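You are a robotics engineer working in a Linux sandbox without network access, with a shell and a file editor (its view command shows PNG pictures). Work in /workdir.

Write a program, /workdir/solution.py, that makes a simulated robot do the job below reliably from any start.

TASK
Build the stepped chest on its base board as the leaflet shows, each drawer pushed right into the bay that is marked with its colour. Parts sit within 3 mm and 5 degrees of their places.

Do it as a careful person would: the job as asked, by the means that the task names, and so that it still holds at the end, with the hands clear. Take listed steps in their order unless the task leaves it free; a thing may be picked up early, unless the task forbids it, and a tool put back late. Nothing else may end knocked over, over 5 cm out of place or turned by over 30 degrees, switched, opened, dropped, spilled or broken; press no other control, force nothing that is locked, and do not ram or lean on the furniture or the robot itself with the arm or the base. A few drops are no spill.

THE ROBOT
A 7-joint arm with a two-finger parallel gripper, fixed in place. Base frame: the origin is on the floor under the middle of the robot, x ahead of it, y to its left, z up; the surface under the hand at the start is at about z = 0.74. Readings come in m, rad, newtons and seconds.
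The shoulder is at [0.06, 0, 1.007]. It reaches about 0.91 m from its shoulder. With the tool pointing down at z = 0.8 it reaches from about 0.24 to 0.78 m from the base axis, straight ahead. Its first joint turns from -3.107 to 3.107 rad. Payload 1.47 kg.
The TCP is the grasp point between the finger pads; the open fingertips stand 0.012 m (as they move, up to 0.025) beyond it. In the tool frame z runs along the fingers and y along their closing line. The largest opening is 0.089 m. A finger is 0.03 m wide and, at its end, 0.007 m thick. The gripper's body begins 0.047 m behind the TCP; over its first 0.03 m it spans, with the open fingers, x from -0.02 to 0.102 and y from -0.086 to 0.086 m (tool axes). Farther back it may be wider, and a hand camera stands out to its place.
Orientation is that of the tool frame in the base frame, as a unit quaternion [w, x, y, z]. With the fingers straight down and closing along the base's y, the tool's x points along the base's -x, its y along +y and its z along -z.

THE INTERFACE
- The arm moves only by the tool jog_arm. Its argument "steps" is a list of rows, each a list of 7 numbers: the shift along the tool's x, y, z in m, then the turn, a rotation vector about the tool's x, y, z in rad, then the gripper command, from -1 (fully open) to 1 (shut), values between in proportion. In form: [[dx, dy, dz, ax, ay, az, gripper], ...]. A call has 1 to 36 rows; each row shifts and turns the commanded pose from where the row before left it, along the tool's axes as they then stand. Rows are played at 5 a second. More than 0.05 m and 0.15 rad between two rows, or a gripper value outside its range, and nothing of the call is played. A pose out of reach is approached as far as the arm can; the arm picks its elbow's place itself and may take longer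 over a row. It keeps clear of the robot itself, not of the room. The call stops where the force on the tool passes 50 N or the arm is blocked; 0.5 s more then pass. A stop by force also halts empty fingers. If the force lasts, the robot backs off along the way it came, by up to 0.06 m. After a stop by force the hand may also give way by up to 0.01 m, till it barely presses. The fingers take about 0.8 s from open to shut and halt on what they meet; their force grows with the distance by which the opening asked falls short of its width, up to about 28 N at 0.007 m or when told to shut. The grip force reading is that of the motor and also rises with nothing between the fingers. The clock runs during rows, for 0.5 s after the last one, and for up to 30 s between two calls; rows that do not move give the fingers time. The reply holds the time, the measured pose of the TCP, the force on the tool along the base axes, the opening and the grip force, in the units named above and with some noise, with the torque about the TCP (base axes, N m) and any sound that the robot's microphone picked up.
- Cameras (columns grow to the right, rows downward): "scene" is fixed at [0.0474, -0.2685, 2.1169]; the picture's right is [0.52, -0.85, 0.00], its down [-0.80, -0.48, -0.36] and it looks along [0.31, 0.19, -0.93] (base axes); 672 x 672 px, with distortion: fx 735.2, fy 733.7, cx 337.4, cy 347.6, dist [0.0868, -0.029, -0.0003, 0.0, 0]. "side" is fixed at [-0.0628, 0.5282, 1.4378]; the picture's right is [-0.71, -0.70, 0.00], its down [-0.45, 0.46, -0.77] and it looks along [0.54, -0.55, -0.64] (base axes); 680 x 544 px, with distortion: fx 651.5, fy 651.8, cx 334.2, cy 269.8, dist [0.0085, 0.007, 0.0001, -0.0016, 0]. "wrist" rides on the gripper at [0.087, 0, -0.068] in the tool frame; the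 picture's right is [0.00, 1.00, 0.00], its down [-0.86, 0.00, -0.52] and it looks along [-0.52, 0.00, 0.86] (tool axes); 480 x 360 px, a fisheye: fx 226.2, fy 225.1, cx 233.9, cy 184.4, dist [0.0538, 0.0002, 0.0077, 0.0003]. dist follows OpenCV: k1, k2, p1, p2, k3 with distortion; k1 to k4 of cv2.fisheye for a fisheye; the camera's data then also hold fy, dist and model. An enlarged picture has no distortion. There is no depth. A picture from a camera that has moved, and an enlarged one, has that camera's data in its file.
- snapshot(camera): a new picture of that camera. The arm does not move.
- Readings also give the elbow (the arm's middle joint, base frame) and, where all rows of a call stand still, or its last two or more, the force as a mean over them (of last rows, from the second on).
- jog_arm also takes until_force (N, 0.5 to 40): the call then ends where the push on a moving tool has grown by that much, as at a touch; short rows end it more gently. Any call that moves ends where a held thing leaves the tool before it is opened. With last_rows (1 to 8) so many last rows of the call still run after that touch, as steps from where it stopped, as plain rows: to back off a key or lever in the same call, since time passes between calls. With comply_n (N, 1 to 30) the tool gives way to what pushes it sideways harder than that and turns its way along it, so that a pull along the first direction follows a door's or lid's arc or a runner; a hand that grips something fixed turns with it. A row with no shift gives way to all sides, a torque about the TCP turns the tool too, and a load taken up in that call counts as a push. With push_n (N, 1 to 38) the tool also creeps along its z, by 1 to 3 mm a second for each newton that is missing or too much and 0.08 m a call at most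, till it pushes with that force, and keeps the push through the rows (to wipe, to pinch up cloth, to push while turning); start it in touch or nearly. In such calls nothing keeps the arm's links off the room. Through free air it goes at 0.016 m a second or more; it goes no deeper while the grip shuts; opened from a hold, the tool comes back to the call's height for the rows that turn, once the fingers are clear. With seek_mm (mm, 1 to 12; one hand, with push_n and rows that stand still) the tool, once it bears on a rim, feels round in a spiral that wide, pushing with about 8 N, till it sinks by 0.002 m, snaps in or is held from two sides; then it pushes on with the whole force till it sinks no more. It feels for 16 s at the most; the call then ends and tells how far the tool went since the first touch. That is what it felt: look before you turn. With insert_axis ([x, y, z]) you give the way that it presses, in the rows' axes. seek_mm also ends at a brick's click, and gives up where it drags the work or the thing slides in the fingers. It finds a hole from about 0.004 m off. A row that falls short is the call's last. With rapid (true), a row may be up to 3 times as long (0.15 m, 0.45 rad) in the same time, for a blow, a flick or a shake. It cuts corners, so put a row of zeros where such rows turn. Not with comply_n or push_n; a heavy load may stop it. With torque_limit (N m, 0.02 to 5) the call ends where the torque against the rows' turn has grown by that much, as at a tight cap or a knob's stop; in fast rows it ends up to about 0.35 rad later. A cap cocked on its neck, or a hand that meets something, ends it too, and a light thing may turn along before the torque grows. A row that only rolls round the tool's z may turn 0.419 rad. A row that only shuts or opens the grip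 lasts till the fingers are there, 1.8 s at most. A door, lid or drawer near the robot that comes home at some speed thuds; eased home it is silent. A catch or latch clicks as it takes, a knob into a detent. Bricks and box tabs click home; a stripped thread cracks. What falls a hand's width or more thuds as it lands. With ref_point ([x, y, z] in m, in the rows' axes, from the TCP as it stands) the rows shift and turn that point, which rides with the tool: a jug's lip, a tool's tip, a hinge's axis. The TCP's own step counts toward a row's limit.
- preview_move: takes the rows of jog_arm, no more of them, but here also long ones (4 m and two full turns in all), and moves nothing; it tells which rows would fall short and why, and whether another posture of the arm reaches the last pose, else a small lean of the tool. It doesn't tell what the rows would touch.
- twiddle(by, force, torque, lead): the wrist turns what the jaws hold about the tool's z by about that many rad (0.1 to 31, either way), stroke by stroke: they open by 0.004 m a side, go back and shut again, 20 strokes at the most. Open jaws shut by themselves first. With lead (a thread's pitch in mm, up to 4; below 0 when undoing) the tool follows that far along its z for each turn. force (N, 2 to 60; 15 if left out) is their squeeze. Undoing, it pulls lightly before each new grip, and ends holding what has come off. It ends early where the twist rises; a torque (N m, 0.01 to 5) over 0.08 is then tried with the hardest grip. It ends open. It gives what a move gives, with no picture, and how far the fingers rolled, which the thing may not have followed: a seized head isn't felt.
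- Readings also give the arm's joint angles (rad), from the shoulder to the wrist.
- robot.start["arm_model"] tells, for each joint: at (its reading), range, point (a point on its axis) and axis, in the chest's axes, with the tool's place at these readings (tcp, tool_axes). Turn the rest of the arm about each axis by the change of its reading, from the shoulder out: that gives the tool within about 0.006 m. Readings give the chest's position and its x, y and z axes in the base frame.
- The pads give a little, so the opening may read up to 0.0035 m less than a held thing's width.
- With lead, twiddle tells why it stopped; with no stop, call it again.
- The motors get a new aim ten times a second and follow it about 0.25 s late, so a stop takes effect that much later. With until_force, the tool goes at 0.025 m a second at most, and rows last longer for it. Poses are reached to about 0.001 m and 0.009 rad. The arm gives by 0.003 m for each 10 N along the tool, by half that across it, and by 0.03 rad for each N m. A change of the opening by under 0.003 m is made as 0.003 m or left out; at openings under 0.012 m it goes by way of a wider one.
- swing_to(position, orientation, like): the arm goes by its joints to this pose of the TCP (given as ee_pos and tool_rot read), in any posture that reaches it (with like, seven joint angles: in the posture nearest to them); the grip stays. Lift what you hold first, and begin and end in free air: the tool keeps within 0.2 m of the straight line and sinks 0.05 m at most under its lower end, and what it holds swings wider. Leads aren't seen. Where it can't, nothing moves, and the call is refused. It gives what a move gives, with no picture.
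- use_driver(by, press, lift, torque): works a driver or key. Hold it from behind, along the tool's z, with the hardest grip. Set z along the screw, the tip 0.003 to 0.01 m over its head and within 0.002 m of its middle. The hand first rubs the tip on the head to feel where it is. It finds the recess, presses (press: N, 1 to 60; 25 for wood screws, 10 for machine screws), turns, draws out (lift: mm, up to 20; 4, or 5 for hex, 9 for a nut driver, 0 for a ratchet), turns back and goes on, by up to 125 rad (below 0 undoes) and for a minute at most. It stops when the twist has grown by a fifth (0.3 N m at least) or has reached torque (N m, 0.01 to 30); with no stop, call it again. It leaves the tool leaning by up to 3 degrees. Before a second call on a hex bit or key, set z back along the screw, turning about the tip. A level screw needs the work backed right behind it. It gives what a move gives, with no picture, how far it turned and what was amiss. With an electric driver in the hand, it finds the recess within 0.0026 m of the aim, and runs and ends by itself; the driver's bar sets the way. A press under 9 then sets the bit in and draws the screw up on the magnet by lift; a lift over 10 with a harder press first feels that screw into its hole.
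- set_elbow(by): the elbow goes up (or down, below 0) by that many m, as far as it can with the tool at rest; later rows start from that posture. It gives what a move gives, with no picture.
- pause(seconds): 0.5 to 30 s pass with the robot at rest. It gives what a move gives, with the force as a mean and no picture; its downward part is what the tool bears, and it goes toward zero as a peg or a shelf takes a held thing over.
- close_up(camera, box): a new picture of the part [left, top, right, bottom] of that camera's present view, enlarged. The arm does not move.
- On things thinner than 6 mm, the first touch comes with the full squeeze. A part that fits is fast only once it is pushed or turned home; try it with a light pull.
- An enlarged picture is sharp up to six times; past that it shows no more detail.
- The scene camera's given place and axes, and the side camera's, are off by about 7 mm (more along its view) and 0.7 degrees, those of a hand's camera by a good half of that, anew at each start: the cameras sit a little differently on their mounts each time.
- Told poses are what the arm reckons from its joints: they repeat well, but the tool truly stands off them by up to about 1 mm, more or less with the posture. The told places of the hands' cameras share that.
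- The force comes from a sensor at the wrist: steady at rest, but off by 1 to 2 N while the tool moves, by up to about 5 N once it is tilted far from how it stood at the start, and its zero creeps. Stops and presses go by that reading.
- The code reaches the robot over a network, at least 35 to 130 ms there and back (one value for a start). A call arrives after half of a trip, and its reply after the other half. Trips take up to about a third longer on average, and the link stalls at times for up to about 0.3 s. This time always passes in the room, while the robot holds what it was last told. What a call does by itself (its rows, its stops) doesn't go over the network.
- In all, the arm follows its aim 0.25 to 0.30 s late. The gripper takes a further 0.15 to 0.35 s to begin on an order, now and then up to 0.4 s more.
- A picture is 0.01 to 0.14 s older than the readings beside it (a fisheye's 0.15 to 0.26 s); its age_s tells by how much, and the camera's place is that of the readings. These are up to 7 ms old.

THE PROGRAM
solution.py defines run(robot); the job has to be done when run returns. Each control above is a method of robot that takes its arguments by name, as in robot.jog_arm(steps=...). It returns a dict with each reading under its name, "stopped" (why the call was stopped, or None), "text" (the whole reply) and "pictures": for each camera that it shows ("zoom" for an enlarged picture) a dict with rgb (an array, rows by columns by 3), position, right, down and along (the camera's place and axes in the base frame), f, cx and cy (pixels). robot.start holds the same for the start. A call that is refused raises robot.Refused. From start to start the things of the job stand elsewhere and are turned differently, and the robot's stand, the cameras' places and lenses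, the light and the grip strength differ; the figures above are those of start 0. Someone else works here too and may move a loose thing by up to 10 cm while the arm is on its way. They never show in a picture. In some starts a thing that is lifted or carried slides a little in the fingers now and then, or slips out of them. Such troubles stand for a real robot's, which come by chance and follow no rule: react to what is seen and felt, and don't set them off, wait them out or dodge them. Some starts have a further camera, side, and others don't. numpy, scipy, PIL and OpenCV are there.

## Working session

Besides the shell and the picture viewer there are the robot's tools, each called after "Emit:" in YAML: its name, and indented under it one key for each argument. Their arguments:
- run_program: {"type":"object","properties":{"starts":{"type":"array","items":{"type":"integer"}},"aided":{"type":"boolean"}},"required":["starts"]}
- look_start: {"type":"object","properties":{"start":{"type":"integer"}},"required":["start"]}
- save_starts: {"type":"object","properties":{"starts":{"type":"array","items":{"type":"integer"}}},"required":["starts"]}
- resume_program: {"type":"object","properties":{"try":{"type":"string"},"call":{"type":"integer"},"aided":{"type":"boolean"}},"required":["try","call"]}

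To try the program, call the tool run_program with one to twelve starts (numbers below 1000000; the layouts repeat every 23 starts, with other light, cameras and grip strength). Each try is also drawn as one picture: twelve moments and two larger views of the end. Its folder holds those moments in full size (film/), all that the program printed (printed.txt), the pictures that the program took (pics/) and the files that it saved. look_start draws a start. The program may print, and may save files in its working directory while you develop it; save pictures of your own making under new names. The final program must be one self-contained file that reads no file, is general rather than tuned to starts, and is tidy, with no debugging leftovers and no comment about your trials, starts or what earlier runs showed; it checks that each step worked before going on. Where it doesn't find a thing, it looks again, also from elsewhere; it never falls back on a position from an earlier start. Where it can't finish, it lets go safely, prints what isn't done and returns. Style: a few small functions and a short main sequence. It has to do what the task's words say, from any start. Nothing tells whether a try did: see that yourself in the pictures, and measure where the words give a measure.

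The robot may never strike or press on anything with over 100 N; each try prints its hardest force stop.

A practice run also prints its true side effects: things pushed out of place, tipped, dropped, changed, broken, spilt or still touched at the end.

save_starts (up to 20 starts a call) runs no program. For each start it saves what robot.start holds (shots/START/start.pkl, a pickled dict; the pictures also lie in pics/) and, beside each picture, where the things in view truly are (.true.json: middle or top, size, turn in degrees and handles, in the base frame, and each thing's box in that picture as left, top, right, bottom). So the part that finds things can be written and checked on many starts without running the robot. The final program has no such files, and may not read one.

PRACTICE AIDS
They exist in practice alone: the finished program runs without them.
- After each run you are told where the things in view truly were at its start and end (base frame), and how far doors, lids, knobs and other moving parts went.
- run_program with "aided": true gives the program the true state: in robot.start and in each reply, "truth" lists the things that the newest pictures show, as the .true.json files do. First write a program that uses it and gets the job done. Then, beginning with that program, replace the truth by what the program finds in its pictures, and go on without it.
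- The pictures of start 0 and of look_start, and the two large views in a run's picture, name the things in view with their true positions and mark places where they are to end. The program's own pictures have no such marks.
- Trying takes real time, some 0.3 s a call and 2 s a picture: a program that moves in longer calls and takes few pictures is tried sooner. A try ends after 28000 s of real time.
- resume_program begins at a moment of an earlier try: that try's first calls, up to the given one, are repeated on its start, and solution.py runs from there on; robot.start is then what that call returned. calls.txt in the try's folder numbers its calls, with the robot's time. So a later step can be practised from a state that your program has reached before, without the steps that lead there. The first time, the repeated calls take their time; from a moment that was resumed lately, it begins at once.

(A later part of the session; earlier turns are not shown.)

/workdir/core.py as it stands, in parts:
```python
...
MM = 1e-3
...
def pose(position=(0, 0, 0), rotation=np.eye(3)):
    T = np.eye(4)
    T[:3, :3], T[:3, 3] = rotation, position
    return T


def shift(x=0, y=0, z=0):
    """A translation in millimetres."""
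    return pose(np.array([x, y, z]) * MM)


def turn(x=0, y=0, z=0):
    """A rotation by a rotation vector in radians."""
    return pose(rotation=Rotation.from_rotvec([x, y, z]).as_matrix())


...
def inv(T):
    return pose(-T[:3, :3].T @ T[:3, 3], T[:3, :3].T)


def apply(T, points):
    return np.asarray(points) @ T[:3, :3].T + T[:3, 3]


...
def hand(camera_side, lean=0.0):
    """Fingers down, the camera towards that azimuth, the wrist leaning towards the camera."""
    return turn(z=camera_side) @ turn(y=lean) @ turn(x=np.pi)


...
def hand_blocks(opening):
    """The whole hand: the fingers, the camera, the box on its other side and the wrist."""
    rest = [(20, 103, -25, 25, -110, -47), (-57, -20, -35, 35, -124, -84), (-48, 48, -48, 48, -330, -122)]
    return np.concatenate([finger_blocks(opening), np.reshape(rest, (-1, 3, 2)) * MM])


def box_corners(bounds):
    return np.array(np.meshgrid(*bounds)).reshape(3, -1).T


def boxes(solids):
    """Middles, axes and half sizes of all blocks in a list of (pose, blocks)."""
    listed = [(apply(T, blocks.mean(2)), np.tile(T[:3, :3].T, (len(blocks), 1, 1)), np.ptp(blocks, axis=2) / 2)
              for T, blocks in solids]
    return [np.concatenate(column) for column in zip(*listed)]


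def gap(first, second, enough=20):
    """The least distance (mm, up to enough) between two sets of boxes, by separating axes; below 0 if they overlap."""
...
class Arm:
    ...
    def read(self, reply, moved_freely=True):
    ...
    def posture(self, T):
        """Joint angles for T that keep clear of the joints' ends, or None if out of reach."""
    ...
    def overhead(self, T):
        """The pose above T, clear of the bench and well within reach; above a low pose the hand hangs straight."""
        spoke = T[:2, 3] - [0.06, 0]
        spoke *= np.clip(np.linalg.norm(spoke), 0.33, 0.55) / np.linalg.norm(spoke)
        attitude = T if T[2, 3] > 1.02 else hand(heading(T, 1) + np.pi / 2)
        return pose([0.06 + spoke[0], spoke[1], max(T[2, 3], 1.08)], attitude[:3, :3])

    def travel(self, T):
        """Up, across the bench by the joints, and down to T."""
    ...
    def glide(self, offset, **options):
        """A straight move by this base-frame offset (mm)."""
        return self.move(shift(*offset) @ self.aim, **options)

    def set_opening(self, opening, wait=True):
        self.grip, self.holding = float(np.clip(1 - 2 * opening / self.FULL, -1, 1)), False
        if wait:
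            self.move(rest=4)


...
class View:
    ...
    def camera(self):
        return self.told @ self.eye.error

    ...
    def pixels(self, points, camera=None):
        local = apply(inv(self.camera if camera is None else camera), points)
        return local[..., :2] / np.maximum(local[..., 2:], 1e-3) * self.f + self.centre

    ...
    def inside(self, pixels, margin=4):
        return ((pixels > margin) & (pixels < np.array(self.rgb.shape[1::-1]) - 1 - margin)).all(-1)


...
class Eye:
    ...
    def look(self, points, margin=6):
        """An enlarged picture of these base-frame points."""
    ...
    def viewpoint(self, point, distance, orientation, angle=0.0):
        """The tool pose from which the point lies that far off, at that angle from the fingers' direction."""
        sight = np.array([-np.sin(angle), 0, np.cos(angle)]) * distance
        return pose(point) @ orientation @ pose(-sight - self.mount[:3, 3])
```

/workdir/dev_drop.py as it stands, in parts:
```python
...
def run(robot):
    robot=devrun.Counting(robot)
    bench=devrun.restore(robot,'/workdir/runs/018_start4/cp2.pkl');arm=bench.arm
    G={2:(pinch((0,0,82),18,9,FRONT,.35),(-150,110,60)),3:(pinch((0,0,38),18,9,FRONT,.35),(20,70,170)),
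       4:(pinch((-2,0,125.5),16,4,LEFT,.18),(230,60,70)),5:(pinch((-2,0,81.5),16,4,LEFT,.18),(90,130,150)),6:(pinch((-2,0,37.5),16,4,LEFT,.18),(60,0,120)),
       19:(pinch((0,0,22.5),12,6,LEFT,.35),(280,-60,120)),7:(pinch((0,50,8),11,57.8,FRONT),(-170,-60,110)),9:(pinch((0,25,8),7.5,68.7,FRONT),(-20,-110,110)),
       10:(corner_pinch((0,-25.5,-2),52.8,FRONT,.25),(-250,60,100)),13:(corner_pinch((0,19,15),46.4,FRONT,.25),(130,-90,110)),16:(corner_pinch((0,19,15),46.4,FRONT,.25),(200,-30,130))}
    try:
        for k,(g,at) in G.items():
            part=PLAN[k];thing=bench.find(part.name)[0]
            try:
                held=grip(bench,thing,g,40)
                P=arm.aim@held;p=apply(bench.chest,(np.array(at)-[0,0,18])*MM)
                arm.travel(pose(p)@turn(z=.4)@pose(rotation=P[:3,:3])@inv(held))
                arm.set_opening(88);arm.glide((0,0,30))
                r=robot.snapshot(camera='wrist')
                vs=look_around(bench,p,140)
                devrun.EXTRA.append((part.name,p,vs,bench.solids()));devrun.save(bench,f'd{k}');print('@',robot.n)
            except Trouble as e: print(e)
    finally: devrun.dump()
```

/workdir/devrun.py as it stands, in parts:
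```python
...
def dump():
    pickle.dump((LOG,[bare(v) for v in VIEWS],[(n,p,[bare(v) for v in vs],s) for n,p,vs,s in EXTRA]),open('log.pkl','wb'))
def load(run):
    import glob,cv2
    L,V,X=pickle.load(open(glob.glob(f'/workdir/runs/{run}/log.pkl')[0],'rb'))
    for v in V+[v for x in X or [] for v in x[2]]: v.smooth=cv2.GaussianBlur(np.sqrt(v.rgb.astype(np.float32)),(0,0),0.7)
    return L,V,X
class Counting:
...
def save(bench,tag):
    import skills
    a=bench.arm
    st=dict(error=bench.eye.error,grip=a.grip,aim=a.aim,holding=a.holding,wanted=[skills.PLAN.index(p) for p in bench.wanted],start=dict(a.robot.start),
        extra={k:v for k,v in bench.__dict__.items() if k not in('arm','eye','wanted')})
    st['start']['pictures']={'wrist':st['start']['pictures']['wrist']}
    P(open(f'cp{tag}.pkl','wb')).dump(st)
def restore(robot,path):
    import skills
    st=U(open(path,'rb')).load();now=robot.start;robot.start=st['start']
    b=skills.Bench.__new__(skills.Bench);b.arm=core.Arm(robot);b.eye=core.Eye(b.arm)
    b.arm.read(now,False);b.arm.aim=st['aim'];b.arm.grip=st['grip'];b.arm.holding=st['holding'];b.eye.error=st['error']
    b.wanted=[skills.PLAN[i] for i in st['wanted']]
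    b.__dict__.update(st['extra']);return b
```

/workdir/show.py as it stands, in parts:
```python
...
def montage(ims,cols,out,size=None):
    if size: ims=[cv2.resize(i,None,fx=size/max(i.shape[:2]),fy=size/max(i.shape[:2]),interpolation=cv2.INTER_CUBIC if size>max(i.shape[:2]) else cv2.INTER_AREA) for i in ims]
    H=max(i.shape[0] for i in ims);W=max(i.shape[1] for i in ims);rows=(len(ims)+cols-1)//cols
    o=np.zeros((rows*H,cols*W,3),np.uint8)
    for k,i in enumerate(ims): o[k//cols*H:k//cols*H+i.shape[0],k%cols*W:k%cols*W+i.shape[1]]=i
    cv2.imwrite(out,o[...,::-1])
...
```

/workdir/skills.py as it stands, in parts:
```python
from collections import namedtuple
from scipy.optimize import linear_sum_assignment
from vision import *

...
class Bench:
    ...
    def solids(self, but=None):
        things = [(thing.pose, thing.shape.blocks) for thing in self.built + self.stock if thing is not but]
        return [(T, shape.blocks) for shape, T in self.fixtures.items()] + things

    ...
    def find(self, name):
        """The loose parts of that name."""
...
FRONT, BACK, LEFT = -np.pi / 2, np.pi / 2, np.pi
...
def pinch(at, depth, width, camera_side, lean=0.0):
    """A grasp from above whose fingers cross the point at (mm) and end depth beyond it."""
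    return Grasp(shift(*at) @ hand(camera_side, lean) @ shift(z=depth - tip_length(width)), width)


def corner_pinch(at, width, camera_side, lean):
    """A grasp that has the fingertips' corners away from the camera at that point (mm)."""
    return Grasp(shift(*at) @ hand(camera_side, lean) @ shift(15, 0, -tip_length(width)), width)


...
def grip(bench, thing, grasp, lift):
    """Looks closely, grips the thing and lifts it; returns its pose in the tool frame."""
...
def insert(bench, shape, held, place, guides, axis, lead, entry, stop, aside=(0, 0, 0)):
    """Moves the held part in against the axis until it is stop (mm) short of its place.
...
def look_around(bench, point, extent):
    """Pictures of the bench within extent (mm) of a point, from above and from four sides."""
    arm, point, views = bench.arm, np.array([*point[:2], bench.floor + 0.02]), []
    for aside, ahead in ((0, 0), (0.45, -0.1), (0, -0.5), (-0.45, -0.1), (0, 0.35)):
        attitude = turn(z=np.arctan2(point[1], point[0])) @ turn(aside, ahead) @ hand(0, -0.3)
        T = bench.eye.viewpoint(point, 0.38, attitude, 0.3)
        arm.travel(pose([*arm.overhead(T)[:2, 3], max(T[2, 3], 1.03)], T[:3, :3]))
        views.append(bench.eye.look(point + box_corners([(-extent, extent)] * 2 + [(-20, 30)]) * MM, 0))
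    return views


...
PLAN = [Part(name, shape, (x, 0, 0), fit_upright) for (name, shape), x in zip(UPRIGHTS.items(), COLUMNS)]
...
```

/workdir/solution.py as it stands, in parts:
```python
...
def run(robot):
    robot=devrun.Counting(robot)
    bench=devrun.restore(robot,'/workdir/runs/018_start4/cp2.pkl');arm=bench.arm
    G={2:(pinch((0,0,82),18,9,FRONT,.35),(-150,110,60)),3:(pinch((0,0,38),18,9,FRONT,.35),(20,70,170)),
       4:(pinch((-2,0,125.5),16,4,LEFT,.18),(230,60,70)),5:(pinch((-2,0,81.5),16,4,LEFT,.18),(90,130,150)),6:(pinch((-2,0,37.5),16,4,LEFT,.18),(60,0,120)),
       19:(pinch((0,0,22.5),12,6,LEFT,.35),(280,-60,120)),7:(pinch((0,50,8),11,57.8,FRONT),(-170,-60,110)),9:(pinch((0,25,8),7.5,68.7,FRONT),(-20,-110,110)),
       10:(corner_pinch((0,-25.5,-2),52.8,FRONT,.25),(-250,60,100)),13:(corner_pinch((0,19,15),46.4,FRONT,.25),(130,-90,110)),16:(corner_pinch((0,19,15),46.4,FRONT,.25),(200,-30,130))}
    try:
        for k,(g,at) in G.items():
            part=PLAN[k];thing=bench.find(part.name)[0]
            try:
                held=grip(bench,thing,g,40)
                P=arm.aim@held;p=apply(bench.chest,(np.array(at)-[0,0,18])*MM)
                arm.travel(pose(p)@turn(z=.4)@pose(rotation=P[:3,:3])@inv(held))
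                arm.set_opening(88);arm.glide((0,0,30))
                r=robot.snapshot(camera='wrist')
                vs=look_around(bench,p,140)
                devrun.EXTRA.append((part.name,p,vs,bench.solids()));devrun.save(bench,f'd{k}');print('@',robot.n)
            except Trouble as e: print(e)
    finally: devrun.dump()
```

Emit:
resume_program:
  try: "018_start4"
  call: 95

```text
start 4: the program ran to its end; ended at 483 s after 214 calls; force stops 0; side effects: none; picture: runs/020_start4/film.png
truly, at the start (base frame, m): tall end upright middle [0.724, 0.332, 0.819], turned -102.0 degrees; tall inner upright middle [0.704, 0.232, 0.819], turned -102.0 degrees; medium upright middle [0.734, 0.379, 0.797], turned -102.0 degrees; short upright middle [0.714, 0.283, 0.775], turned -102.0 degrees; tall back panel middle [0.668, -0.298, 0.807], turned -90.0 degrees; medium back panel middle [0.669, -0.228, 0.787], turned -90.0 degrees; short back panel middle [0.668, -0.368, 0.775], turned -90.0 degrees; wide top board middle [0.373, 0.389, 0.764], turned -81.0 degrees; narrow top board middle [0.389, 0.287, 0.764], turned -81.0 degrees; narrow top board middle [0.403, 0.195, 0.764], turned -81.0 degrees; crest strip middle [0.668, -0.438, 0.77], turned -90.0 degrees; blue chest drawer middle [0.549, -0.27, 0.758], turned -78.0 degrees; shelf board middle [0.582, 0.393, 0.763], turned -106.0 degrees; blue chest drawer middle [0.412, -0.121, 0.758], turned -75.0 degrees; shelf board middle [0.558, 0.312, 0.763], turned -106.0 degrees; blue chest drawer middle [0.434, -0.404, 0.758], turned -73.0 degrees
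truly, at the end (base frame, m): tall end upright middle [0.566, 0.105, 0.819], turned -90.0 degrees; tall inner upright middle [0.565, 0.046, 0.819], turned -90.0 degrees; medium upright middle [0.733, 0.378, 0.797], turned -102.0 degrees; short upright middle [0.719, 0.041, 0.744], turned -63.0 degrees; tall back panel middle [0.582, -0.229, 0.774], turned -84.0 degrees; medium back panel middle [0.664, -0.096, 0.749], turned -64.0 degrees; short back panel middle [0.587, -0.045, 0.76], turned -60.0 degrees; wide top board middle [0.367, 0.391, 0.764], turned -77.0 degrees; narrow top board middle [0.389, 0.287, 0.764], turned -81.0 degrees; narrow top board middle [0.358, 0.344, 0.77], turned -75.0 degrees; crest strip middle [0.49, -0.237, 0.743], turned 83.0 degrees; blue chest drawer middle [0.549, -0.27, 0.758], turned -78.0 degrees; shelf board middle [0.582, 0.393, 0.763], turned -106.0 degrees; blue chest drawer middle [0.412, -0.121, 0.758], turned -75.0 degrees; shelf board middle [0.617, 0.267, 0.755], turned -82.0 degrees; blue chest drawer middle [0.434, -0.404, 0.758], turned -73.0 degrees
a place is out of reach
short upr 0.97 the arm found no way there
tall back 0.72 the arm found no way there
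medium ba 0.91 @ 84
short bac 0.90 the arm found no way there
crest str 0.83 the arm found no way there
narrow to 1.00 w0.3 the arm found no way there
wide top  0.25 it is not where it was
shelf boa 0.95 @ 182
left bay  0.82 the fingers met something
middle ba 0.96 w0.5 the arm found no way there
```

```bash
cd /workdir && sed -n 1,36p runs/020_start4/trace.txt | cut -c1-190; grep -n -i refus runs/020_start4/calls.txt | head -3
```

```text
1 jog_arm run/grip/travel p[ 563.5   48.3 1080. ] q-0.92 0.21 1.15 1.60 -0.19 1.46 -2.89 w21.1 F[-0.3  0.   0. ]  
2 swing_to grip/travel/swing p[ 564.9  219.3 1080.1] q0.17 0.27 0.29 1.38 -0.07 1.50 -2.49 w21.1 F[-0.3  0.2 -0.1]  
3 jog_arm run/grip/travel p[712.4 282.1 853.3] q0.35 0.76 0.16 1.37 -0.47 0.78 -2.19 w21.1 F[0.  0.7 0.4]  
5 jog_arm <module>/run/grip p[710.8 283.1 833.4] q0.35 0.79 0.16 1.37 -0.47 0.76 -2.19 w21.1 F[-0.1  0.5  0.2]  
6 jog_arm <module>/run/grip p[710.5 282.8 803.5] q0.35 0.84 0.14 1.38 -0.49 0.70 -2.16 w21.1 F[-0.4  0.5  0.5]  
7 jog_arm run/grip/set_opening p[710.5 282.9 803.7] q0.35 0.84 0.14 1.38 -0.49 0.70 -2.16 w8.9 F[-0.3  0.7  0.5]  
8 jog_arm <module>/run/grip p[710.6 283.  843.5] q0.34 0.78 0.17 1.37 -0.47 0.78 -2.19 w8.9 F[-0.2  0.6 -0.1]  
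9 jog_arm <module>/run/travel p[ 564.4  220.5 1080.4] q0.14 0.28 0.34 1.38 -0.09 1.50 -2.47 w8.9 F[-0.3  0.6 -0.5]  
10 swing_to run/travel/swing p[ 609.6   -0.5 1080.1] q0.79 0.43 -1.07 1.37 0.38 1.55 2.71 w8.9 F[-0.2  0.5 -0.3]  
11 jog_arm <module>/run/travel p[633.   -0.4 954.8] q0.99 0.28 -1.08 2.01 0.52 0.71 2.57 w8.9 F[-0.2  0.6  0. ]  
12 jog_arm <module>/run/set_opening p[633.   -0.5 954.8] q0.99 0.28 -1.08 2.01 0.52 0.71 2.57 w88.4 F[-0.1  0.6  0.2]  
13 jog_arm <module>/run/glide p[632.9  -1.  985.1] q1.04 0.23 -1.13 1.97 0.43 0.77 2.63 w88.4 F[-0.2  0.6  0. ]  
15 jog_arm run/look_around/travel p[ 610.6   -0.6 1080.2] q0.80 0.44 -1.08 1.38 0.38 1.55 2.69 w88.4 F[-0.1  0.8  0. ]  
16 swing_to look_around/travel/swing p[ 572.6   -0.4 1079.9] q0.10 -0.12 -0.09 1.95 -0.01 1.02 0.01 w88.4 F[-0.1  0.7  0.2]  
17 jog_arm run/look_around/travel p[ 572.7   -0.3 1049.4] q0.10 -0.12 -0.09 2.02 -0.02 0.93 0.02 w88.4 F[-0.3  0.6  0.3]  
19 jog_arm run/look_around/travel p[ 572.7   -0.3 1080.4] q0.10 -0.12 -0.09 1.95 -0.02 1.02 0.01 w88.4 F[0.  0.5 0.1]  
20 swing_to look_around/travel/swing p[ 545.1 -124.8 1080.2] q-0.35 -0.09 -0.13 1.95 0.61 1.18 -0.62 w88.4 F[0.2 0.7 0.1]  
21 jog_arm run/look_around/travel p[ 544.9 -124.1 1029.4] q-0.34 -0.07 -0.13 2.06 0.65 1.06 -0.70 w88.4 F[0.2 0.6 0.3]  
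23 jog_arm run/look_around/travel p[ 544.6 -123.9 1079.8] q-0.34 -0.10 -0.14 1.96 0.61 1.17 -0.62 w88.4 F[0.2 0.6 0. ]  
25 swing_to look_around/travel/swing p[ 500.1    0.  1119.9] q0.01 -0.12 -0.01 1.73 -0.00 1.52 0.01 w88.4 F[-0.4  0.5  0.1]  
27 swing_to grip/travel/swing p[ 555.3 -239.5 1079.5] q-0.07 0.29 -0.47 1.39 0.13 1.50 -2.10 w88.4 F[-0.4  0.6  0.2]  
28 jog_arm run/grip/travel p[ 669.4 -295.1  929.7] q-0.12 0.78 -0.46 1.13 0.16 1.23 -2.07 w15.5 F[-0.5  0.5  0.3]  
30 jog_arm <module>/run/grip p[ 669.2 -294.9  909.1] q-0.12 0.78 -0.45 1.17 0.16 1.18 -2.06 w15.5 F[-0.3  0.6 -0.2]  
31 jog_arm <module>/run/grip p[ 668.9 -295.2  879.5] q-0.12 0.80 -0.44 1.22 0.16 1.10 -2.06 w15.5 F[-0.3  0.4  0.3]  
32 jog_arm run/grip/set_opening p[ 668.9 -295.2  879.5] q-0.12 0.80 -0.44 1.22 0.16 1.10 -2.06 w4.0 F[-0.3  0.5  0.3]  
33 jog_arm <module>/run/grip p[ 668.6 -295.2  919.4] q-0.13 0.77 -0.44 1.15 0.15 1.20 -2.06 w4.0 F[-0.3  0.4 -0.1]  
34 jog_arm <module>/run/travel p[ 554.3 -239.9 1080.6] q-0.06 0.29 -0.49 1.39 0.14 1.50 -2.11 w4.0 F[-0.3  0.8 -0.1]  
35 swing_to run/travel/swing p[ 576.6 -189.  1080.2] q-0.31 0.26 -0.04 1.38 0.01 1.50 -2.32 w4.0 F[-0.3  0.5 -0.3]  
36 jog_arm <module>/run/travel p[ 625.  -206.4  945.4] q-0.26 0.38 -0.05 1.65 -0.14 1.01 -2.20 w4.0 F[-0.4  0.6  0.1]  
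37 jog_arm <module>/run/set_opening p[ 625.1 -206.5  945.5] q-0.26 0.38 -0.05 1.65 -0.14 1.01 -2.20 w88.1 F[-0.5  0.6  0.2]  
38 jog_arm <module>/run/glide p[ 625.  -206.4  976.4] q-0.26 0.35 -0.05 1.59 -0.14 1.09 -2.21 w88.1 F[-0.3  0.5  0.1]  
40 jog_arm run/look_around/travel p[ 576.2 -187.8 1079.8] q-0.32 0.26 -0.04 1.40 0.01 1.49 -2.32 w88.1 F[-0.7  0.9  0. ]  
41 swing_to look_around/travel/swing p[ 566.3 -191.  1080.5] q-0.22 -0.03 -0.14 1.84 0.01 1.03 -0.04 w88.1 F[-0.2  0.7  0.1]  
42 jog_arm run/look_around/travel p[ 566.3 -189.5 1048.9] q-0.22 -0.02 -0.14 1.93 0.01 0.93 -0.04 w88.1 F[-0.1  0.8  0.3]  
44 jog_arm run/look_around/travel p[ 566.1 -188.4 1079.6] q-0.22 -0.03 -0.14 1.85 0.01 1.02 -0.03 w88.1 F[-0.3  0.5  0. ]  
45 swing_to look_around/travel/swing p[ 500.4 -299.4 1080.4] q-0.44 0.02 -0.38 1.82 0.63 1.21 -0.64 w88.1 F[ 0.2  0.8 -0.2]  
```

```bash
cd /workdir && cat > fake.py <<'E'
import pickle,devrun
from skills import *
class R:
    Refused=Exception;n=0
def bench_of(path):
    r=R();st=devrun.U(open(f'/workdir/runs/{path}.pkl','rb')).load();r.start=st['start']
    return devrun.restore(r,f'/workdir/runs/{path}.pkl')
E
python3 - <<'E'
import sys; sys.path.insert(0,'/workdir')
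from fake import *
np.set_printoptions(precision=2)
b=bench_of('018_start4/cp2');arm=b.arm
for p in ((.635,0),(.625,-.21),(.695,-.07),(.815,.27)):
    point=np.array([*p,.76])
    for aside,ahead in ((0,-.5),(0,-.35)):
        attitude = turn(z=np.arctan2(point[1], point[0])) @ turn(aside, ahead) @ hand(0, -0.3)
        T = b.eye.viewpoint(point, 0.38, attitude, 0.3)
        T=pose([*arm.overhead(T)[:2, 3], max(T[2, 3], 1.03)], T[:3, :3])
        print(p,T[:3,3],arm.posture(T),arm.posture(arm.overhead(T)))
E
```

```text
(0.635, 0) [0.44 0.   1.03] [-0.39 -0.92  0.46  2.86  0.84  0.43 -0.59] [-0.37 -0.95  0.36  2.76  0.62  0.55 -0.45]
(0.635, 0) [0.48 0.   1.03] [ 0.32 -0.66 -0.33  2.68 -0.44  0.47  0.32] [ 0.   -0.67 -0.    2.58  0.    0.59  0.  ]
(0.625, -0.21) [ 0.44 -0.15  1.03] [-1.06 -0.88  0.68  2.74  1.19  0.57 -0.9 ] [-0.67 -0.79  0.29  2.7   0.56  0.46 -0.46]
(0.625, -0.21) [ 0.48 -0.16  1.03] [-0.34 -0.52 -0.04  2.62  0.03  0.39 -0.07] [-0.34 -0.56 -0.03  2.51  0.03  0.55 -0.07]
(0.695, -0.07) [ 0.5  -0.05  1.03] [-0.41 -0.57  0.37  2.7   0.67  0.21 -0.51] [-0.1  -0.62 -0.01  2.64  0.01  0.32 -0.02]
(0.695, -0.07) [ 0.54 -0.05  1.03] [-0.1  -0.38 -0.01  2.51  0.01  0.36 -0.02] [-0.11 -0.43 -0.01  2.41  0.01  0.51 -0.02]
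(0.815, 0.27) [0.58 0.19 1.03] [ 0.27 -0.16  0.07  2.41 -0.09  0.09  0.12] [ 0.31 -0.23  0.04  2.33 -0.06  0.24  0.08]
(0.815, 0.27) [0.58 0.19 1.03] [ 0.33 -0.14  0.02  2.29 -0.05  0.34  0.07] [ 0.34 -0.19  0.01  2.19 -0.04  0.49  0.06]
```

```bash
cd /workdir && python3 - <<'E'
s=open('skills.py').read()
s=s.replace("((0, 0), (0.45, -0.1), (0, -0.5), (-0.45, -0.1), (0, 0.35))","((0, 0.1), (0.45, 0.1), (0, -0.3), (-0.45, 0.1), (0, 0.5))")
s=s.replace('''        arm.travel(pose([*arm.overhead(T)[:2, 3], max(T[2, 3], 1.03)], T[:3, :3]))
        views.append(bench.eye.look(point + box_corners([(-extent, extent)] * 2 + [(-20, 30)]) * MM, 0))
''','''        with suppress(Trouble):
            arm.travel(pose([*arm.overhead(T)[:2, 3], 1.07], T[:3, :3]))
            views.append(bench.eye.look(point + box_corners([(-extent, extent)] * 2 + [(-20, 30)]) * MM, 0))
''')
s=s.replace("from collections import namedtuple\n","from collections import namedtuple\nfrom contextlib import suppress\n")
open('skills.py','w').write(s)
s=open('core.py').read()
s=s.replace("max(T[2, 3], 1.08)]","max(T[2, 3], 1.07)]")
open('core.py','w').write(s)
s=open('dev_drop.py').read()
s=s.replace("2:(pinch((0,0,82),18,9,FRONT,.35)","2:(pinch((0,0,82),18,9,FRONT,.5)").replace("print('@',robot.n)","print('@',robot.n,len(vs))")
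s=s.replace("G={2:","G={13:(corner_pinch((0,19,15),46.4,FRONT,.25),(130,-110,110)),14:(corner_pinch((0,19,15),46.4,FRONT,.25),(-95,-70,110)),2:").replace("13:(corner_pinch((0,19,15),46.4,FRONT,.25),(130,-90,110)),","")
s=s.replace("9:(pinch((0,25,8),7.5,68.7,FRONT),(-20,-110,110))","9:(pinch((0,25,8),7.5,68.7,FRONT),(20,-80,110))").replace("(-170,-60,110)","(-170,0,110)")
open('dev_drop.py','w').write(s)
E
cp dev_drop.py solution.py
```

```text
(no output)
```

Emit:
resume_program:
  try: "018_start4"
  call: 95

```text
start 4: the program ran to its end; ended at 470 s after 190 calls; force stops 0; side effects: chest drawer on the floor; picture: runs/021_start4/film.png
truly, at the start (base frame, m): tall end upright middle [0.724, 0.332, 0.819], turned -102.0 degrees; tall inner upright middle [0.704, 0.232, 0.819], turned -102.0 degrees; medium upright middle [0.734, 0.379, 0.797], turned -102.0 degrees; short upright middle [0.714, 0.283, 0.775], turned -102.0 degrees; tall back panel middle [0.668, -0.298, 0.807], turned -90.0 degrees; medium back panel middle [0.669, -0.228, 0.787], turned -90.0 degrees; short back panel middle [0.668, -0.368, 0.775], turned -90.0 degrees; wide top board middle [0.373, 0.389, 0.764], turned -81.0 degrees; narrow top board middle [0.389, 0.287, 0.764], turned -81.0 degrees; narrow top board middle [0.403, 0.195, 0.764], turned -81.0 degrees; crest strip middle [0.668, -0.438, 0.77], turned -90.0 degrees; blue chest drawer middle [0.549, -0.27, 0.758], turned -78.0 degrees; shelf board middle [0.582, 0.393, 0.763], turned -106.0 degrees; blue chest drawer middle [0.412, -0.121, 0.758], turned -75.0 degrees; shelf board middle [0.558, 0.312, 0.763], turned -106.0 degrees; blue chest drawer middle [0.434, -0.404, 0.758],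 turned -73.0 degrees
truly, at the end (base frame, m): tall end upright middle [0.566, 0.105, 0.819], turned -90.0 degrees; tall inner upright middle [0.565, 0.046, 0.819], turned -90.0 degrees; medium upright middle [0.734, 0.379, 0.797], turned -102.0 degrees; short upright middle [0.713, 0.283, 0.775], turned -102.0 degrees; tall back panel middle [0.668, -0.299, 0.807], turned -90.0 degrees; medium back panel middle [0.669, -0.229, 0.787], turned -90.0 degrees; short back panel middle [0.668, -0.369, 0.775], turned -90.0 degrees; wide top board middle [0.486, -0.002, 0.759], turned -58.0 degrees; narrow top board middle [0.389, 0.287, 0.764], turned -81.0 degrees; narrow top board middle [0.606, 0.242, 0.744], turned -15.0 degrees; crest strip middle [0.668, -0.438, 0.77], turned -90.0 degrees; blue chest drawer middle [0.493, -0.108, 0.771], turned -41.0 degrees; shelf board middle [0.582, 0.393, 0.763], turned -106.0 degrees; blue chest drawer middle [0.954, -0.613, 0.023], turned 128.0 degrees; shelf board middle [0.62, 0.276, 0.759], turned -68.0 degrees; blue chest drawer middle [0.434, -0.404, 0.758], turned -73.0 degrees
left bay  0.97 w0.5 @ 30 4
left bay  0.87 w0.5 the arm did not arrive (out of reach)
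medium up 0.80 the fingers met something
short upr 0.91 the fingers met something
tall back 0.79 the fingers met something
medium ba 0.68 the fingers met something
short bac 0.37 it is not where it was
crest str 0.83 the arm did not arrive (out of reach)
narrow to 0.95 w0.3 @ 103 5
wide top  0.98 w0.6 @ 132 4
shelf boa 0.94 @ 161 5
middle ba 0.99 w0.5 @ 190 4
```

```bash
cd /workdir && grep -n "" runs/021_start4/trace.txt | sed -n '12,20p;31,37p' | cut -c1-260; grep "w5.[0-9] \|w6.[0-9] " runs/021_start4/trace.txt | tail -3 | cut -c1-260
```

```text
12:13 jog_arm <module>/run/glide p[ 454.1 -109.7  914.2] q-0.34 -0.23 -0.02 2.49 0.29 0.76 1.97 w87.4 F[ 0.   0.7 -0.2]  
13:15 jog_arm run/look_around/travel p[ 454.4 -110.4 1069.6] q-0.37 -0.24 0.08 2.00 0.02 1.38 2.23 w87.4 F[-0.1  0.2 -0.4]  
14:16 swing_to look_around/travel/swing p[ 423.  -102.4 1070.2] q-0.28 -0.51 -0.01 2.28 0.01 1.18 -0.05 w87.4 F[-0.3  0.5  0. ]  
15:17 jog_arm run/look_around/travel p[ 423.  -102.4 1070.4] q-0.28 -0.51 -0.01 2.28 0.01 1.18 -0.05 w87.4 F[-0.3  0.5 -0.1]  
16:19 swing_to look_around/travel/swing p[ 392.2 -225.7 1070.1] q-0.73 -0.24 -0.12 2.06 0.46 1.43 -0.63 w87.4 F[0.1 1.  0.1]  
17:20 jog_arm run/look_around/travel p[ 392.3 -225.8 1070. ] q-0.73 -0.24 -0.12 2.05 0.45 1.43 -0.63 w87.4 F[0.1 0.8 0.1]  
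18:23 swing_to look_around/travel/swing p[ 500.2   -1.3 1120.4] q-0.03 -0.11 0.02 1.72 0.00 1.53 -0.00 w87.4 F[-0.3  0.5 -0.1]  
19:25 swing_to look_around/travel/swing p[ 451.7   19.8 1069.7] q0.17 -0.30 0.13 2.11 -0.45 1.40 0.56 w87.4 F[-0.3 -0.1  0.1]  
20:26 jog_arm run/look_around/travel p[ 451.8   22.1 1070.2] q0.17 -0.30 0.14 2.11 -0.46 1.40 0.58 w87.4 F[-0.5  0.3  0.5]  
31:40 jog_arm <module>/run/travel p[499.9 112.7 901.7] q-0.76 -0.21 0.99 2.45 0.47 0.58 2.34 w46.9 F[-7.9 -0.7 32.8]  
32:41 jog_arm run/grip/travel p[ 502.3  111.2 1051.2] q-0.88 -0.08 1.07 1.83 0.09 1.40 2.64 w46.9 F[-0.2  0.5 -0.3]  
33:42 swing_to grip/travel/swing p[ 538.3  272.  1070.3] q0.17 0.28 0.43 1.42 -0.12 1.47 -2.35 w46.9 F[-0.2  0.5 -0.3]  
34:43 jog_arm run/grip/travel p[730.2 381.4 897.2] q0.50 0.96 0.21 0.95 -0.65 0.98 -2.05 w46.9 F[0.  0.6 0.2]  
35:45 jog_arm <module>/run/grip p[730.6 381.8 877.3] q0.49 0.97 0.21 0.98 -0.66 0.93 -2.03 w46.9 F[ 0.1  0.9 -0.1]  
36:46 jog_arm <module>/run/grip p[730.5 381.7 866.5] q0.49 0.98 0.20 1.00 -0.67 0.90 -2.01 w46.9 F[ 0.4  0.8 -0.2] stopped in row 3: the force on the tool changed by as much as was asked; the commanded pose now lies on the row's line, as far along as the tool 
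37:47 jog_arm run/grip/travel p[ 537.7  273.2 1071. ] q0.15 0.29 0.45 1.40 -0.12 1.48 -2.34 w46.9 F[-0.3  0.6  0.1]  
```

```bash
cd /workdir && cat > dev_drop.py <<'E'
import sys,time
sys.path.insert(0,'/workdir')
import devrun
from skills import *
def run(robot):
    robot=devrun.Counting(robot)
    bench=devrun.restore(robot,'/workdir/runs/018_start4/cp2.pkl');arm=bench.arm
    D=corner_pinch((0,19,15),46.4,FRONT,.25)
    G={13:(D,(120,-100,90)),16:(D,(-10,-105,130)),18:(D,(130,60,120)),2:(pinch((0,0,82),18,9,FRONT,.5),(-170,110,60)),3:(pinch((0,0,38),18,9,FRONT,.35),(-60,130,120)),
       4:(pinch((-2,0,125.5),16,4,LEFT,.18),(230,50,50)),5:(pinch((-2,0,81.5),16,4,LEFT,.18),(70,130,150)),6:(pinch((-2,0,37.5),16,4,LEFT,.18),(50,0,120)),
       19:(pinch((0,0,22.5),12,6,LEFT,.35),(280,-60,120)),7:(pinch((0,50,8),11,57.8,FRONT),(-190,-60,110)),
       10:(corner_pinch((0,-25.5,-2),52.8,FRONT,.25),(-330,70,100))}
    try:
        for k,(g,at) in G.items():
            part=PLAN[k];thing=bench.find(part.name)[0]
            try:
                held=grip(bench,thing,g,40)
                P=arm.aim@held;p=apply(bench.chest,(np.array(at)-[0,0,18])*MM)
                T=pose(p)@turn(z=.3)@pose(rotation=P[:3,:3])
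                while gap(boxes([(T,part.shape.blocks),(T@inv(held),hand_blocks(88))]),boxes(bench.solids()))<8: T=shift(z=10)@T
                arm.travel(T@inv(held))
                arm.set_opening(88);arm.glide((0,0,30))
                vs=look_around(bench,p,140)
                devrun.EXTRA.append((part.name,p,vs,bench.solids()));devrun.save(bench,f'd{k}');print('@',robot.n,len(vs))
            except Trouble as e: print(e);arm.set_opening(60)
    finally: devrun.dump()
E
cp dev_drop.py solution.py
```

```text
(no output)
```

Emit:
resume_program:
  try: "018_start4"
  call: 95

```text
start 4: the program ran to its end; ended at 594 s after 285 calls; force stops 0; side effects: none; picture: runs/022_start4/film.png
truly, at the start (base frame, m): tall end upright middle [0.724, 0.332, 0.819], turned -102.0 degrees; tall inner upright middle [0.704, 0.232, 0.819], turned -102.0 degrees; medium upright middle [0.734, 0.379, 0.797], turned -102.0 degrees; short upright middle [0.714, 0.283, 0.775], turned -102.0 degrees; tall back panel middle [0.668, -0.298, 0.807], turned -90.0 degrees; medium back panel middle [0.669, -0.228, 0.787], turned -90.0 degrees; short back panel middle [0.668, -0.368, 0.775], turned -90.0 degrees; wide top board middle [0.373, 0.389, 0.764], turned -81.0 degrees; narrow top board middle [0.389, 0.287, 0.764], turned -81.0 degrees; narrow top board middle [0.403, 0.195, 0.764], turned -81.0 degrees; crest strip middle [0.668, -0.438, 0.77], turned -90.0 degrees; blue chest drawer middle [0.549, -0.27, 0.758], turned -78.0 degrees; shelf board middle [0.582, 0.393, 0.763], turned -106.0 degrees; blue chest drawer middle [0.412, -0.121, 0.758], turned -75.0 degrees; shelf board middle [0.558, 0.312, 0.763], turned -106.0 degrees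; blue chest drawer middle [0.434, -0.404, 0.758], turned -73.0 degrees
truly, at the end (base frame, m): tall end upright middle [0.566, 0.105, 0.819], turned -90.0 degrees; tall inner upright middle [0.565, 0.046, 0.819], turned -90.0 degrees; medium upright middle [0.677, 0.187, 0.791], turned -84.0 degrees; short upright middle [0.724, 0.037, 0.744], turned 55.0 degrees; tall back panel middle [0.617, -0.331, 0.742], turned 178.0 degrees; medium back panel middle [0.676, 0.136, 0.742], turned 7.0 degrees; short back panel middle [0.566, -0.032, 0.777], turned -73.0 degrees; wide top board middle [0.373, 0.389, 0.764], turned -81.0 degrees; narrow top board middle [0.389, 0.287, 0.764], turned -81.0 degrees; narrow top board middle [0.402, 0.195, 0.764], turned -77.0 degrees; crest strip middle [0.524, -0.176, 0.743], turned 101.0 degrees; blue chest drawer middle [0.49, -0.091, 0.776], turned -72.0 degrees; shelf board middle [0.581, 0.394, 0.763], turned -107.0 degrees; blue chest drawer middle [0.409, -0.123, 0.758], turned -72.0 degrees; shelf board middle [0.626, 0.338, 0.758], turned -89.0 degrees; blue chest drawer middle [0.434, -0.404, 0.758], turned -73.0 degrees
left bay  0.98 w0.5 @ 29 4
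middle ba 0.95 w0.5 @ 57 5
right bay 0.99 w0.5 @ 85 5
medium up 0.85 @ 113 5
short upr 0.96 @ 141 5
tall back 0.70 @ 169 5
medium ba 0.89 @ 196 5
short bac 0.84 @ 224 5
crest str 0.88 @ 252 4
narrow to 0.27 it is not where it was
shelf boa 0.95 @ 285 5
```

```bash
cd /workdir && python3 - <<'E'
import devrun
from t_surv import *
ims=[]
L,V,X=devrun.load('022_start4')
for i,(n,p,vs,s) in enumerate(X):
    im=vs[0].rgb.copy();cv2.putText(im,f'{i} '+n,(3,18),0,.6,(255,255,0),2);ims.append(cv2.resize(im,(360,360),interpolation=cv2.INTER_AREA))
montage(ims,4,'m0.png');print(cv2.__version__,hasattr(cv2,'createLineSegmentDetector'),vs[0].rgb.shape,vs[0].f)
E
```

```text
4.12.0 True (480, 480, 3) 341.5
```

View /workdir/m0.png

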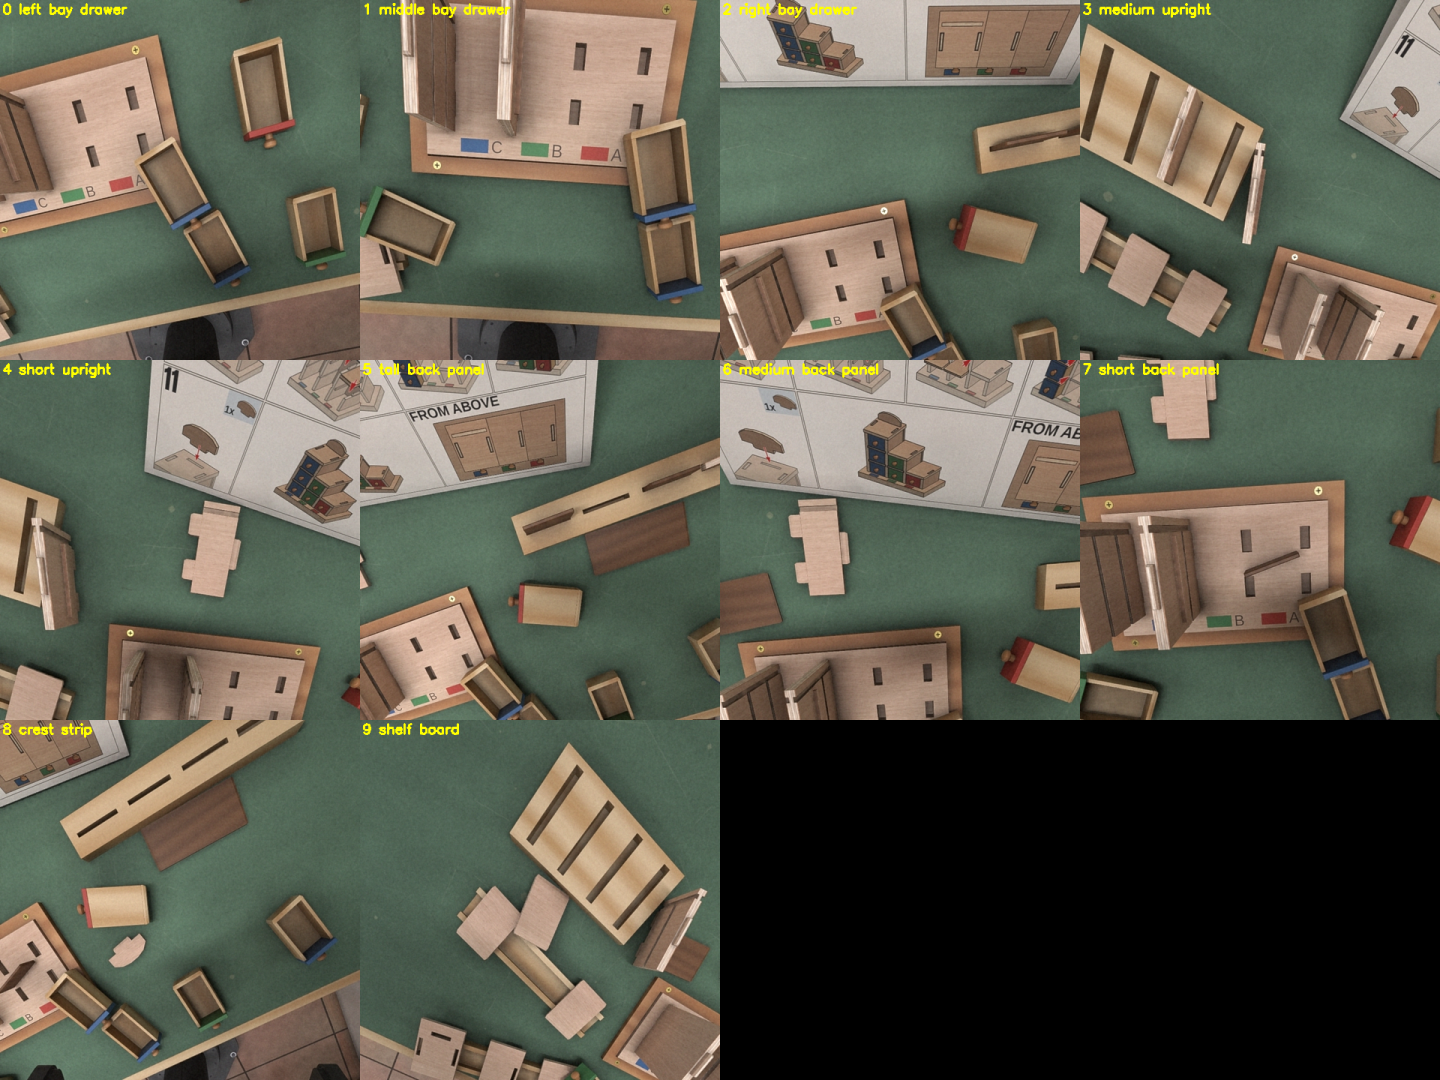

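```bash
cd /workdir && cat > hunt.py <<'E'
from scipy.spatial import cKDTree
from vision import *


def unit(vectors):
    return vectors / (np.linalg.norm(vectors, axis=-1, keepdims=True) + 1e-12)


def edge_rays(view):
    """The straight edges in a picture, as pairs of base-frame rays through their ends."""
    detector = cv2.createLineSegmentDetector(quant=1.2)
    found = [detector.detect(np.uint8(view.smooth[..., channel] * 16))[0] for channel in (0, 1)]
    ends = np.concatenate([np.zeros((0, 1, 4))] + [lines for lines in found if lines is not None]).reshape(-1, 2, 2)
    ends = ends[np.linalg.norm(ends[:, 0] - ends[:, 1], axis=1) > 11]
    return np.dstack([(ends - view.centre) / view.f, np.ones(ends.shape[:2])]) @ view.camera[:3, :3].T


def edge_strength(view, lines):
    """How clearly (0 to 1) the picture shows an edge along each base-frame line."""
    ends = view.pixels(lines)
    spots = np.rint(np.linspace(ends[:, 0], ends[:, 1], 9, axis=1)[:, 1:-1]).astype(int)
    shown = view.inside(spots)
    slopes = np.stack(np.gradient(view.smooth, axis=(0, 1)), -1)[spots[..., 1] * shown, spots[..., 0] * shown]
    run = unit(ends[:, 1] - ends[:, 0])[:, None, None]
    across = np.linalg.norm((slopes * run * [1, -1]).sum(-1), axis=-1)
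    along = np.linalg.norm((slopes * run[..., ::-1]).sum(-1), axis=-1)
    return (across / (across + 2 * along + 0.2) * shown).mean(1)


def lines_in_space(views, floor, known):
    """Straight edges that several pictures agree on and that do not lie on the known solids, the clearest first."""
    rays, (middles, axes, halves), found = [edge_rays(view) for view in views], boxes(known), []
    for view, own in zip(views, rays):
        others = [(other, theirs) for other, theirs in zip(views, rays) if other is not view]
        normals = [unit(np.cross(theirs[:, 0], theirs[:, 1])) for _, theirs in others]
        offsets = [normal @ (other.camera - view.camera)[:3, 3] for normal, (other, _) in zip(normals, others)]
        depths = (np.concatenate(offsets) / (own @ np.concatenate(normals).T + 1e-12)).swapaxes(1, 2)
        heights = view.camera[2, 3] + own[:, None, :, 2] * depths - floor
        segment, partner = np.nonzero(((heights > -4 * MM) & (heights < 180 * MM)).all(-1))
        lines = view.camera[:3, 3] + own[segment] * depths[segment, partner, :, None]
        scores = np.sort([edge_strength(other, lines) for other, _ in others], axis=0)[-3:].mean(0)
        order = np.argsort(-scores)
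        best = order[np.unique(segment[order], return_index=True)[1]]
        found += [(scores[k], lines[k]) for k in best if scores[k] > 0.4]
    kept = []
    for _, line in sorted(found, key=lambda entry: -entry[0] * np.linalg.norm(entry[1][0] - entry[1][1]) ** 0.5):
        inner = np.linspace(*line, 5)[1:-1]
        outside = (abs((inner[:, None, None] - middles[:, None]) @ axes.swapaxes(1, 2))[:, :, 0] - halves).max(-1)
        if outside.min(1).max() > 2 * MM and not any(cKDTree(np.linspace(*other, 60)).query(inner)[0].max() < 2.5 * MM for other in kept):
            kept.append(line)
    return np.reshape(kept, (-1, 2, 3))


def corners_of(lines):
    """For each two lines at right angles and close together: a frame along them, their distance and their extents."""
    way = unit(lines[:, 1] - lines[:, 0])
    i, j = np.nonzero(abs(way @ way.T) < 0.17)
    z = unit(np.cross(way[i], way[j]))
    axes = np.stack([way[i], np.cross(z, way[i]), z], -1)
    first, second = (lines[i] - lines[i, :1]) @ axes, (lines[j] - lines[i, :1]) @ axes
    origin = second[..., 0].mean(1)
    frames = np.tile(np.eye(4), (len(i), 1, 1))
    frames[:, :3, :3], frames[:, :3, 3] = axes, lines[i, 0] + way[i] * origin[:, None]
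    extents = np.c_[first[..., 0] - origin[:, None], second[..., 1]] * [1, -1, 1, -1]
    near = extents.max(1) < 40 * MM
    return frames[near], second[near, :, 2].mean(1), extents[near]


def pose_guesses(lines, shape, count):
    """Distinct poses that lay the shape's edges on the most of these lines."""
    edges = shape.edges[np.linalg.norm(shape.edges[:, 1] - shape.edges[:, 0], axis=1) > 10 * MM]
    seen, seen_apart, seen_extents = corners_of(lines)
    own, apart, extents = corners_of(np.concatenate([edges, edges[:, ::-1]]))
    i, j = np.nonzero((abs(seen_apart[:, None] - apart) < 3 * MM) & (seen_extents[:, None] > extents - 5 * MM).all(-1))
    backs = own[j] @ np.linalg.inv(seen[i])
    points = np.concatenate([np.linspace(*line, int(np.linalg.norm(line[1] - line[0]) / (8 * MM)) + 2) for line in lines])
    tree, scores = cKDTree(np.linspace(edges[:, 0], edges[:, 1], 50).reshape(-1, 3)), []
    for back in backs:
        scores.append(np.maximum(0, 1 - tree.query(apply(back, points), distance_upper_bound=5 * MM)[0] / (5 * MM)).sum())
    print(len(lines), len(seen), len(own), len(backs), end=" ")
    guesses = []
    for k in np.argsort(scores)[::-1]:
        T = inv(backs[k])
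        if all(abs(apply(T, shape.corners) - apply(other, shape.corners)).max() > 6 * MM for other in guesses):
            guesses.append(T)
        if len(guesses) == count:
            break
    return guesses
E
cat > t11.py <<'E'
import devrun,time,sys
from t_surv import *
from hunt import *
from skills import PLAN
SH={p.name:p.shape for p in PLAN}
L,V,X=devrun.load(sys.argv[1]);ims=[]
for i,(n,p,vs,s) in enumerate(X):
    t=time.time();floor=s[0][0][2,3]
    s=[x for x in s if abs(x[1][0,2,1]-.3)>1e-6]
    lines=lines_in_space(vs,floor,s)
    im=vs[0].rgb.copy()
    for l in lines:
        a,b=vs[0].pixels(l);h=(l[:,2].mean()-floor)/.06
        cv2.line(im,tuple((a*16).astype(int)),tuple((b*16).astype(int)),(int(min(255,h*255)),255-int(min(255,h*255)),255),1,cv2.LINE_AA,4)
    print(i,n,len(lines),round(time.time()-t,1))
    ims.append(cv2.resize(im,(360,360),interpolation=cv2.INTER_AREA))
montage(ims,4,'m0.png')
E
python3 t11.py 022_start4
```

```text
0 left bay drawer 337 5.0
1 middle bay drawer 644 16.4
2 right bay drawer 666 20.1
3 medium upright 563 13.8
4 short upright 775 28.6
5 tall back panel 761 24.7
6 medium back panel 941 41.8
7 short back panel 606 17.4
8 crest strip 407 6.6
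9 shelf board 478 8.0
```

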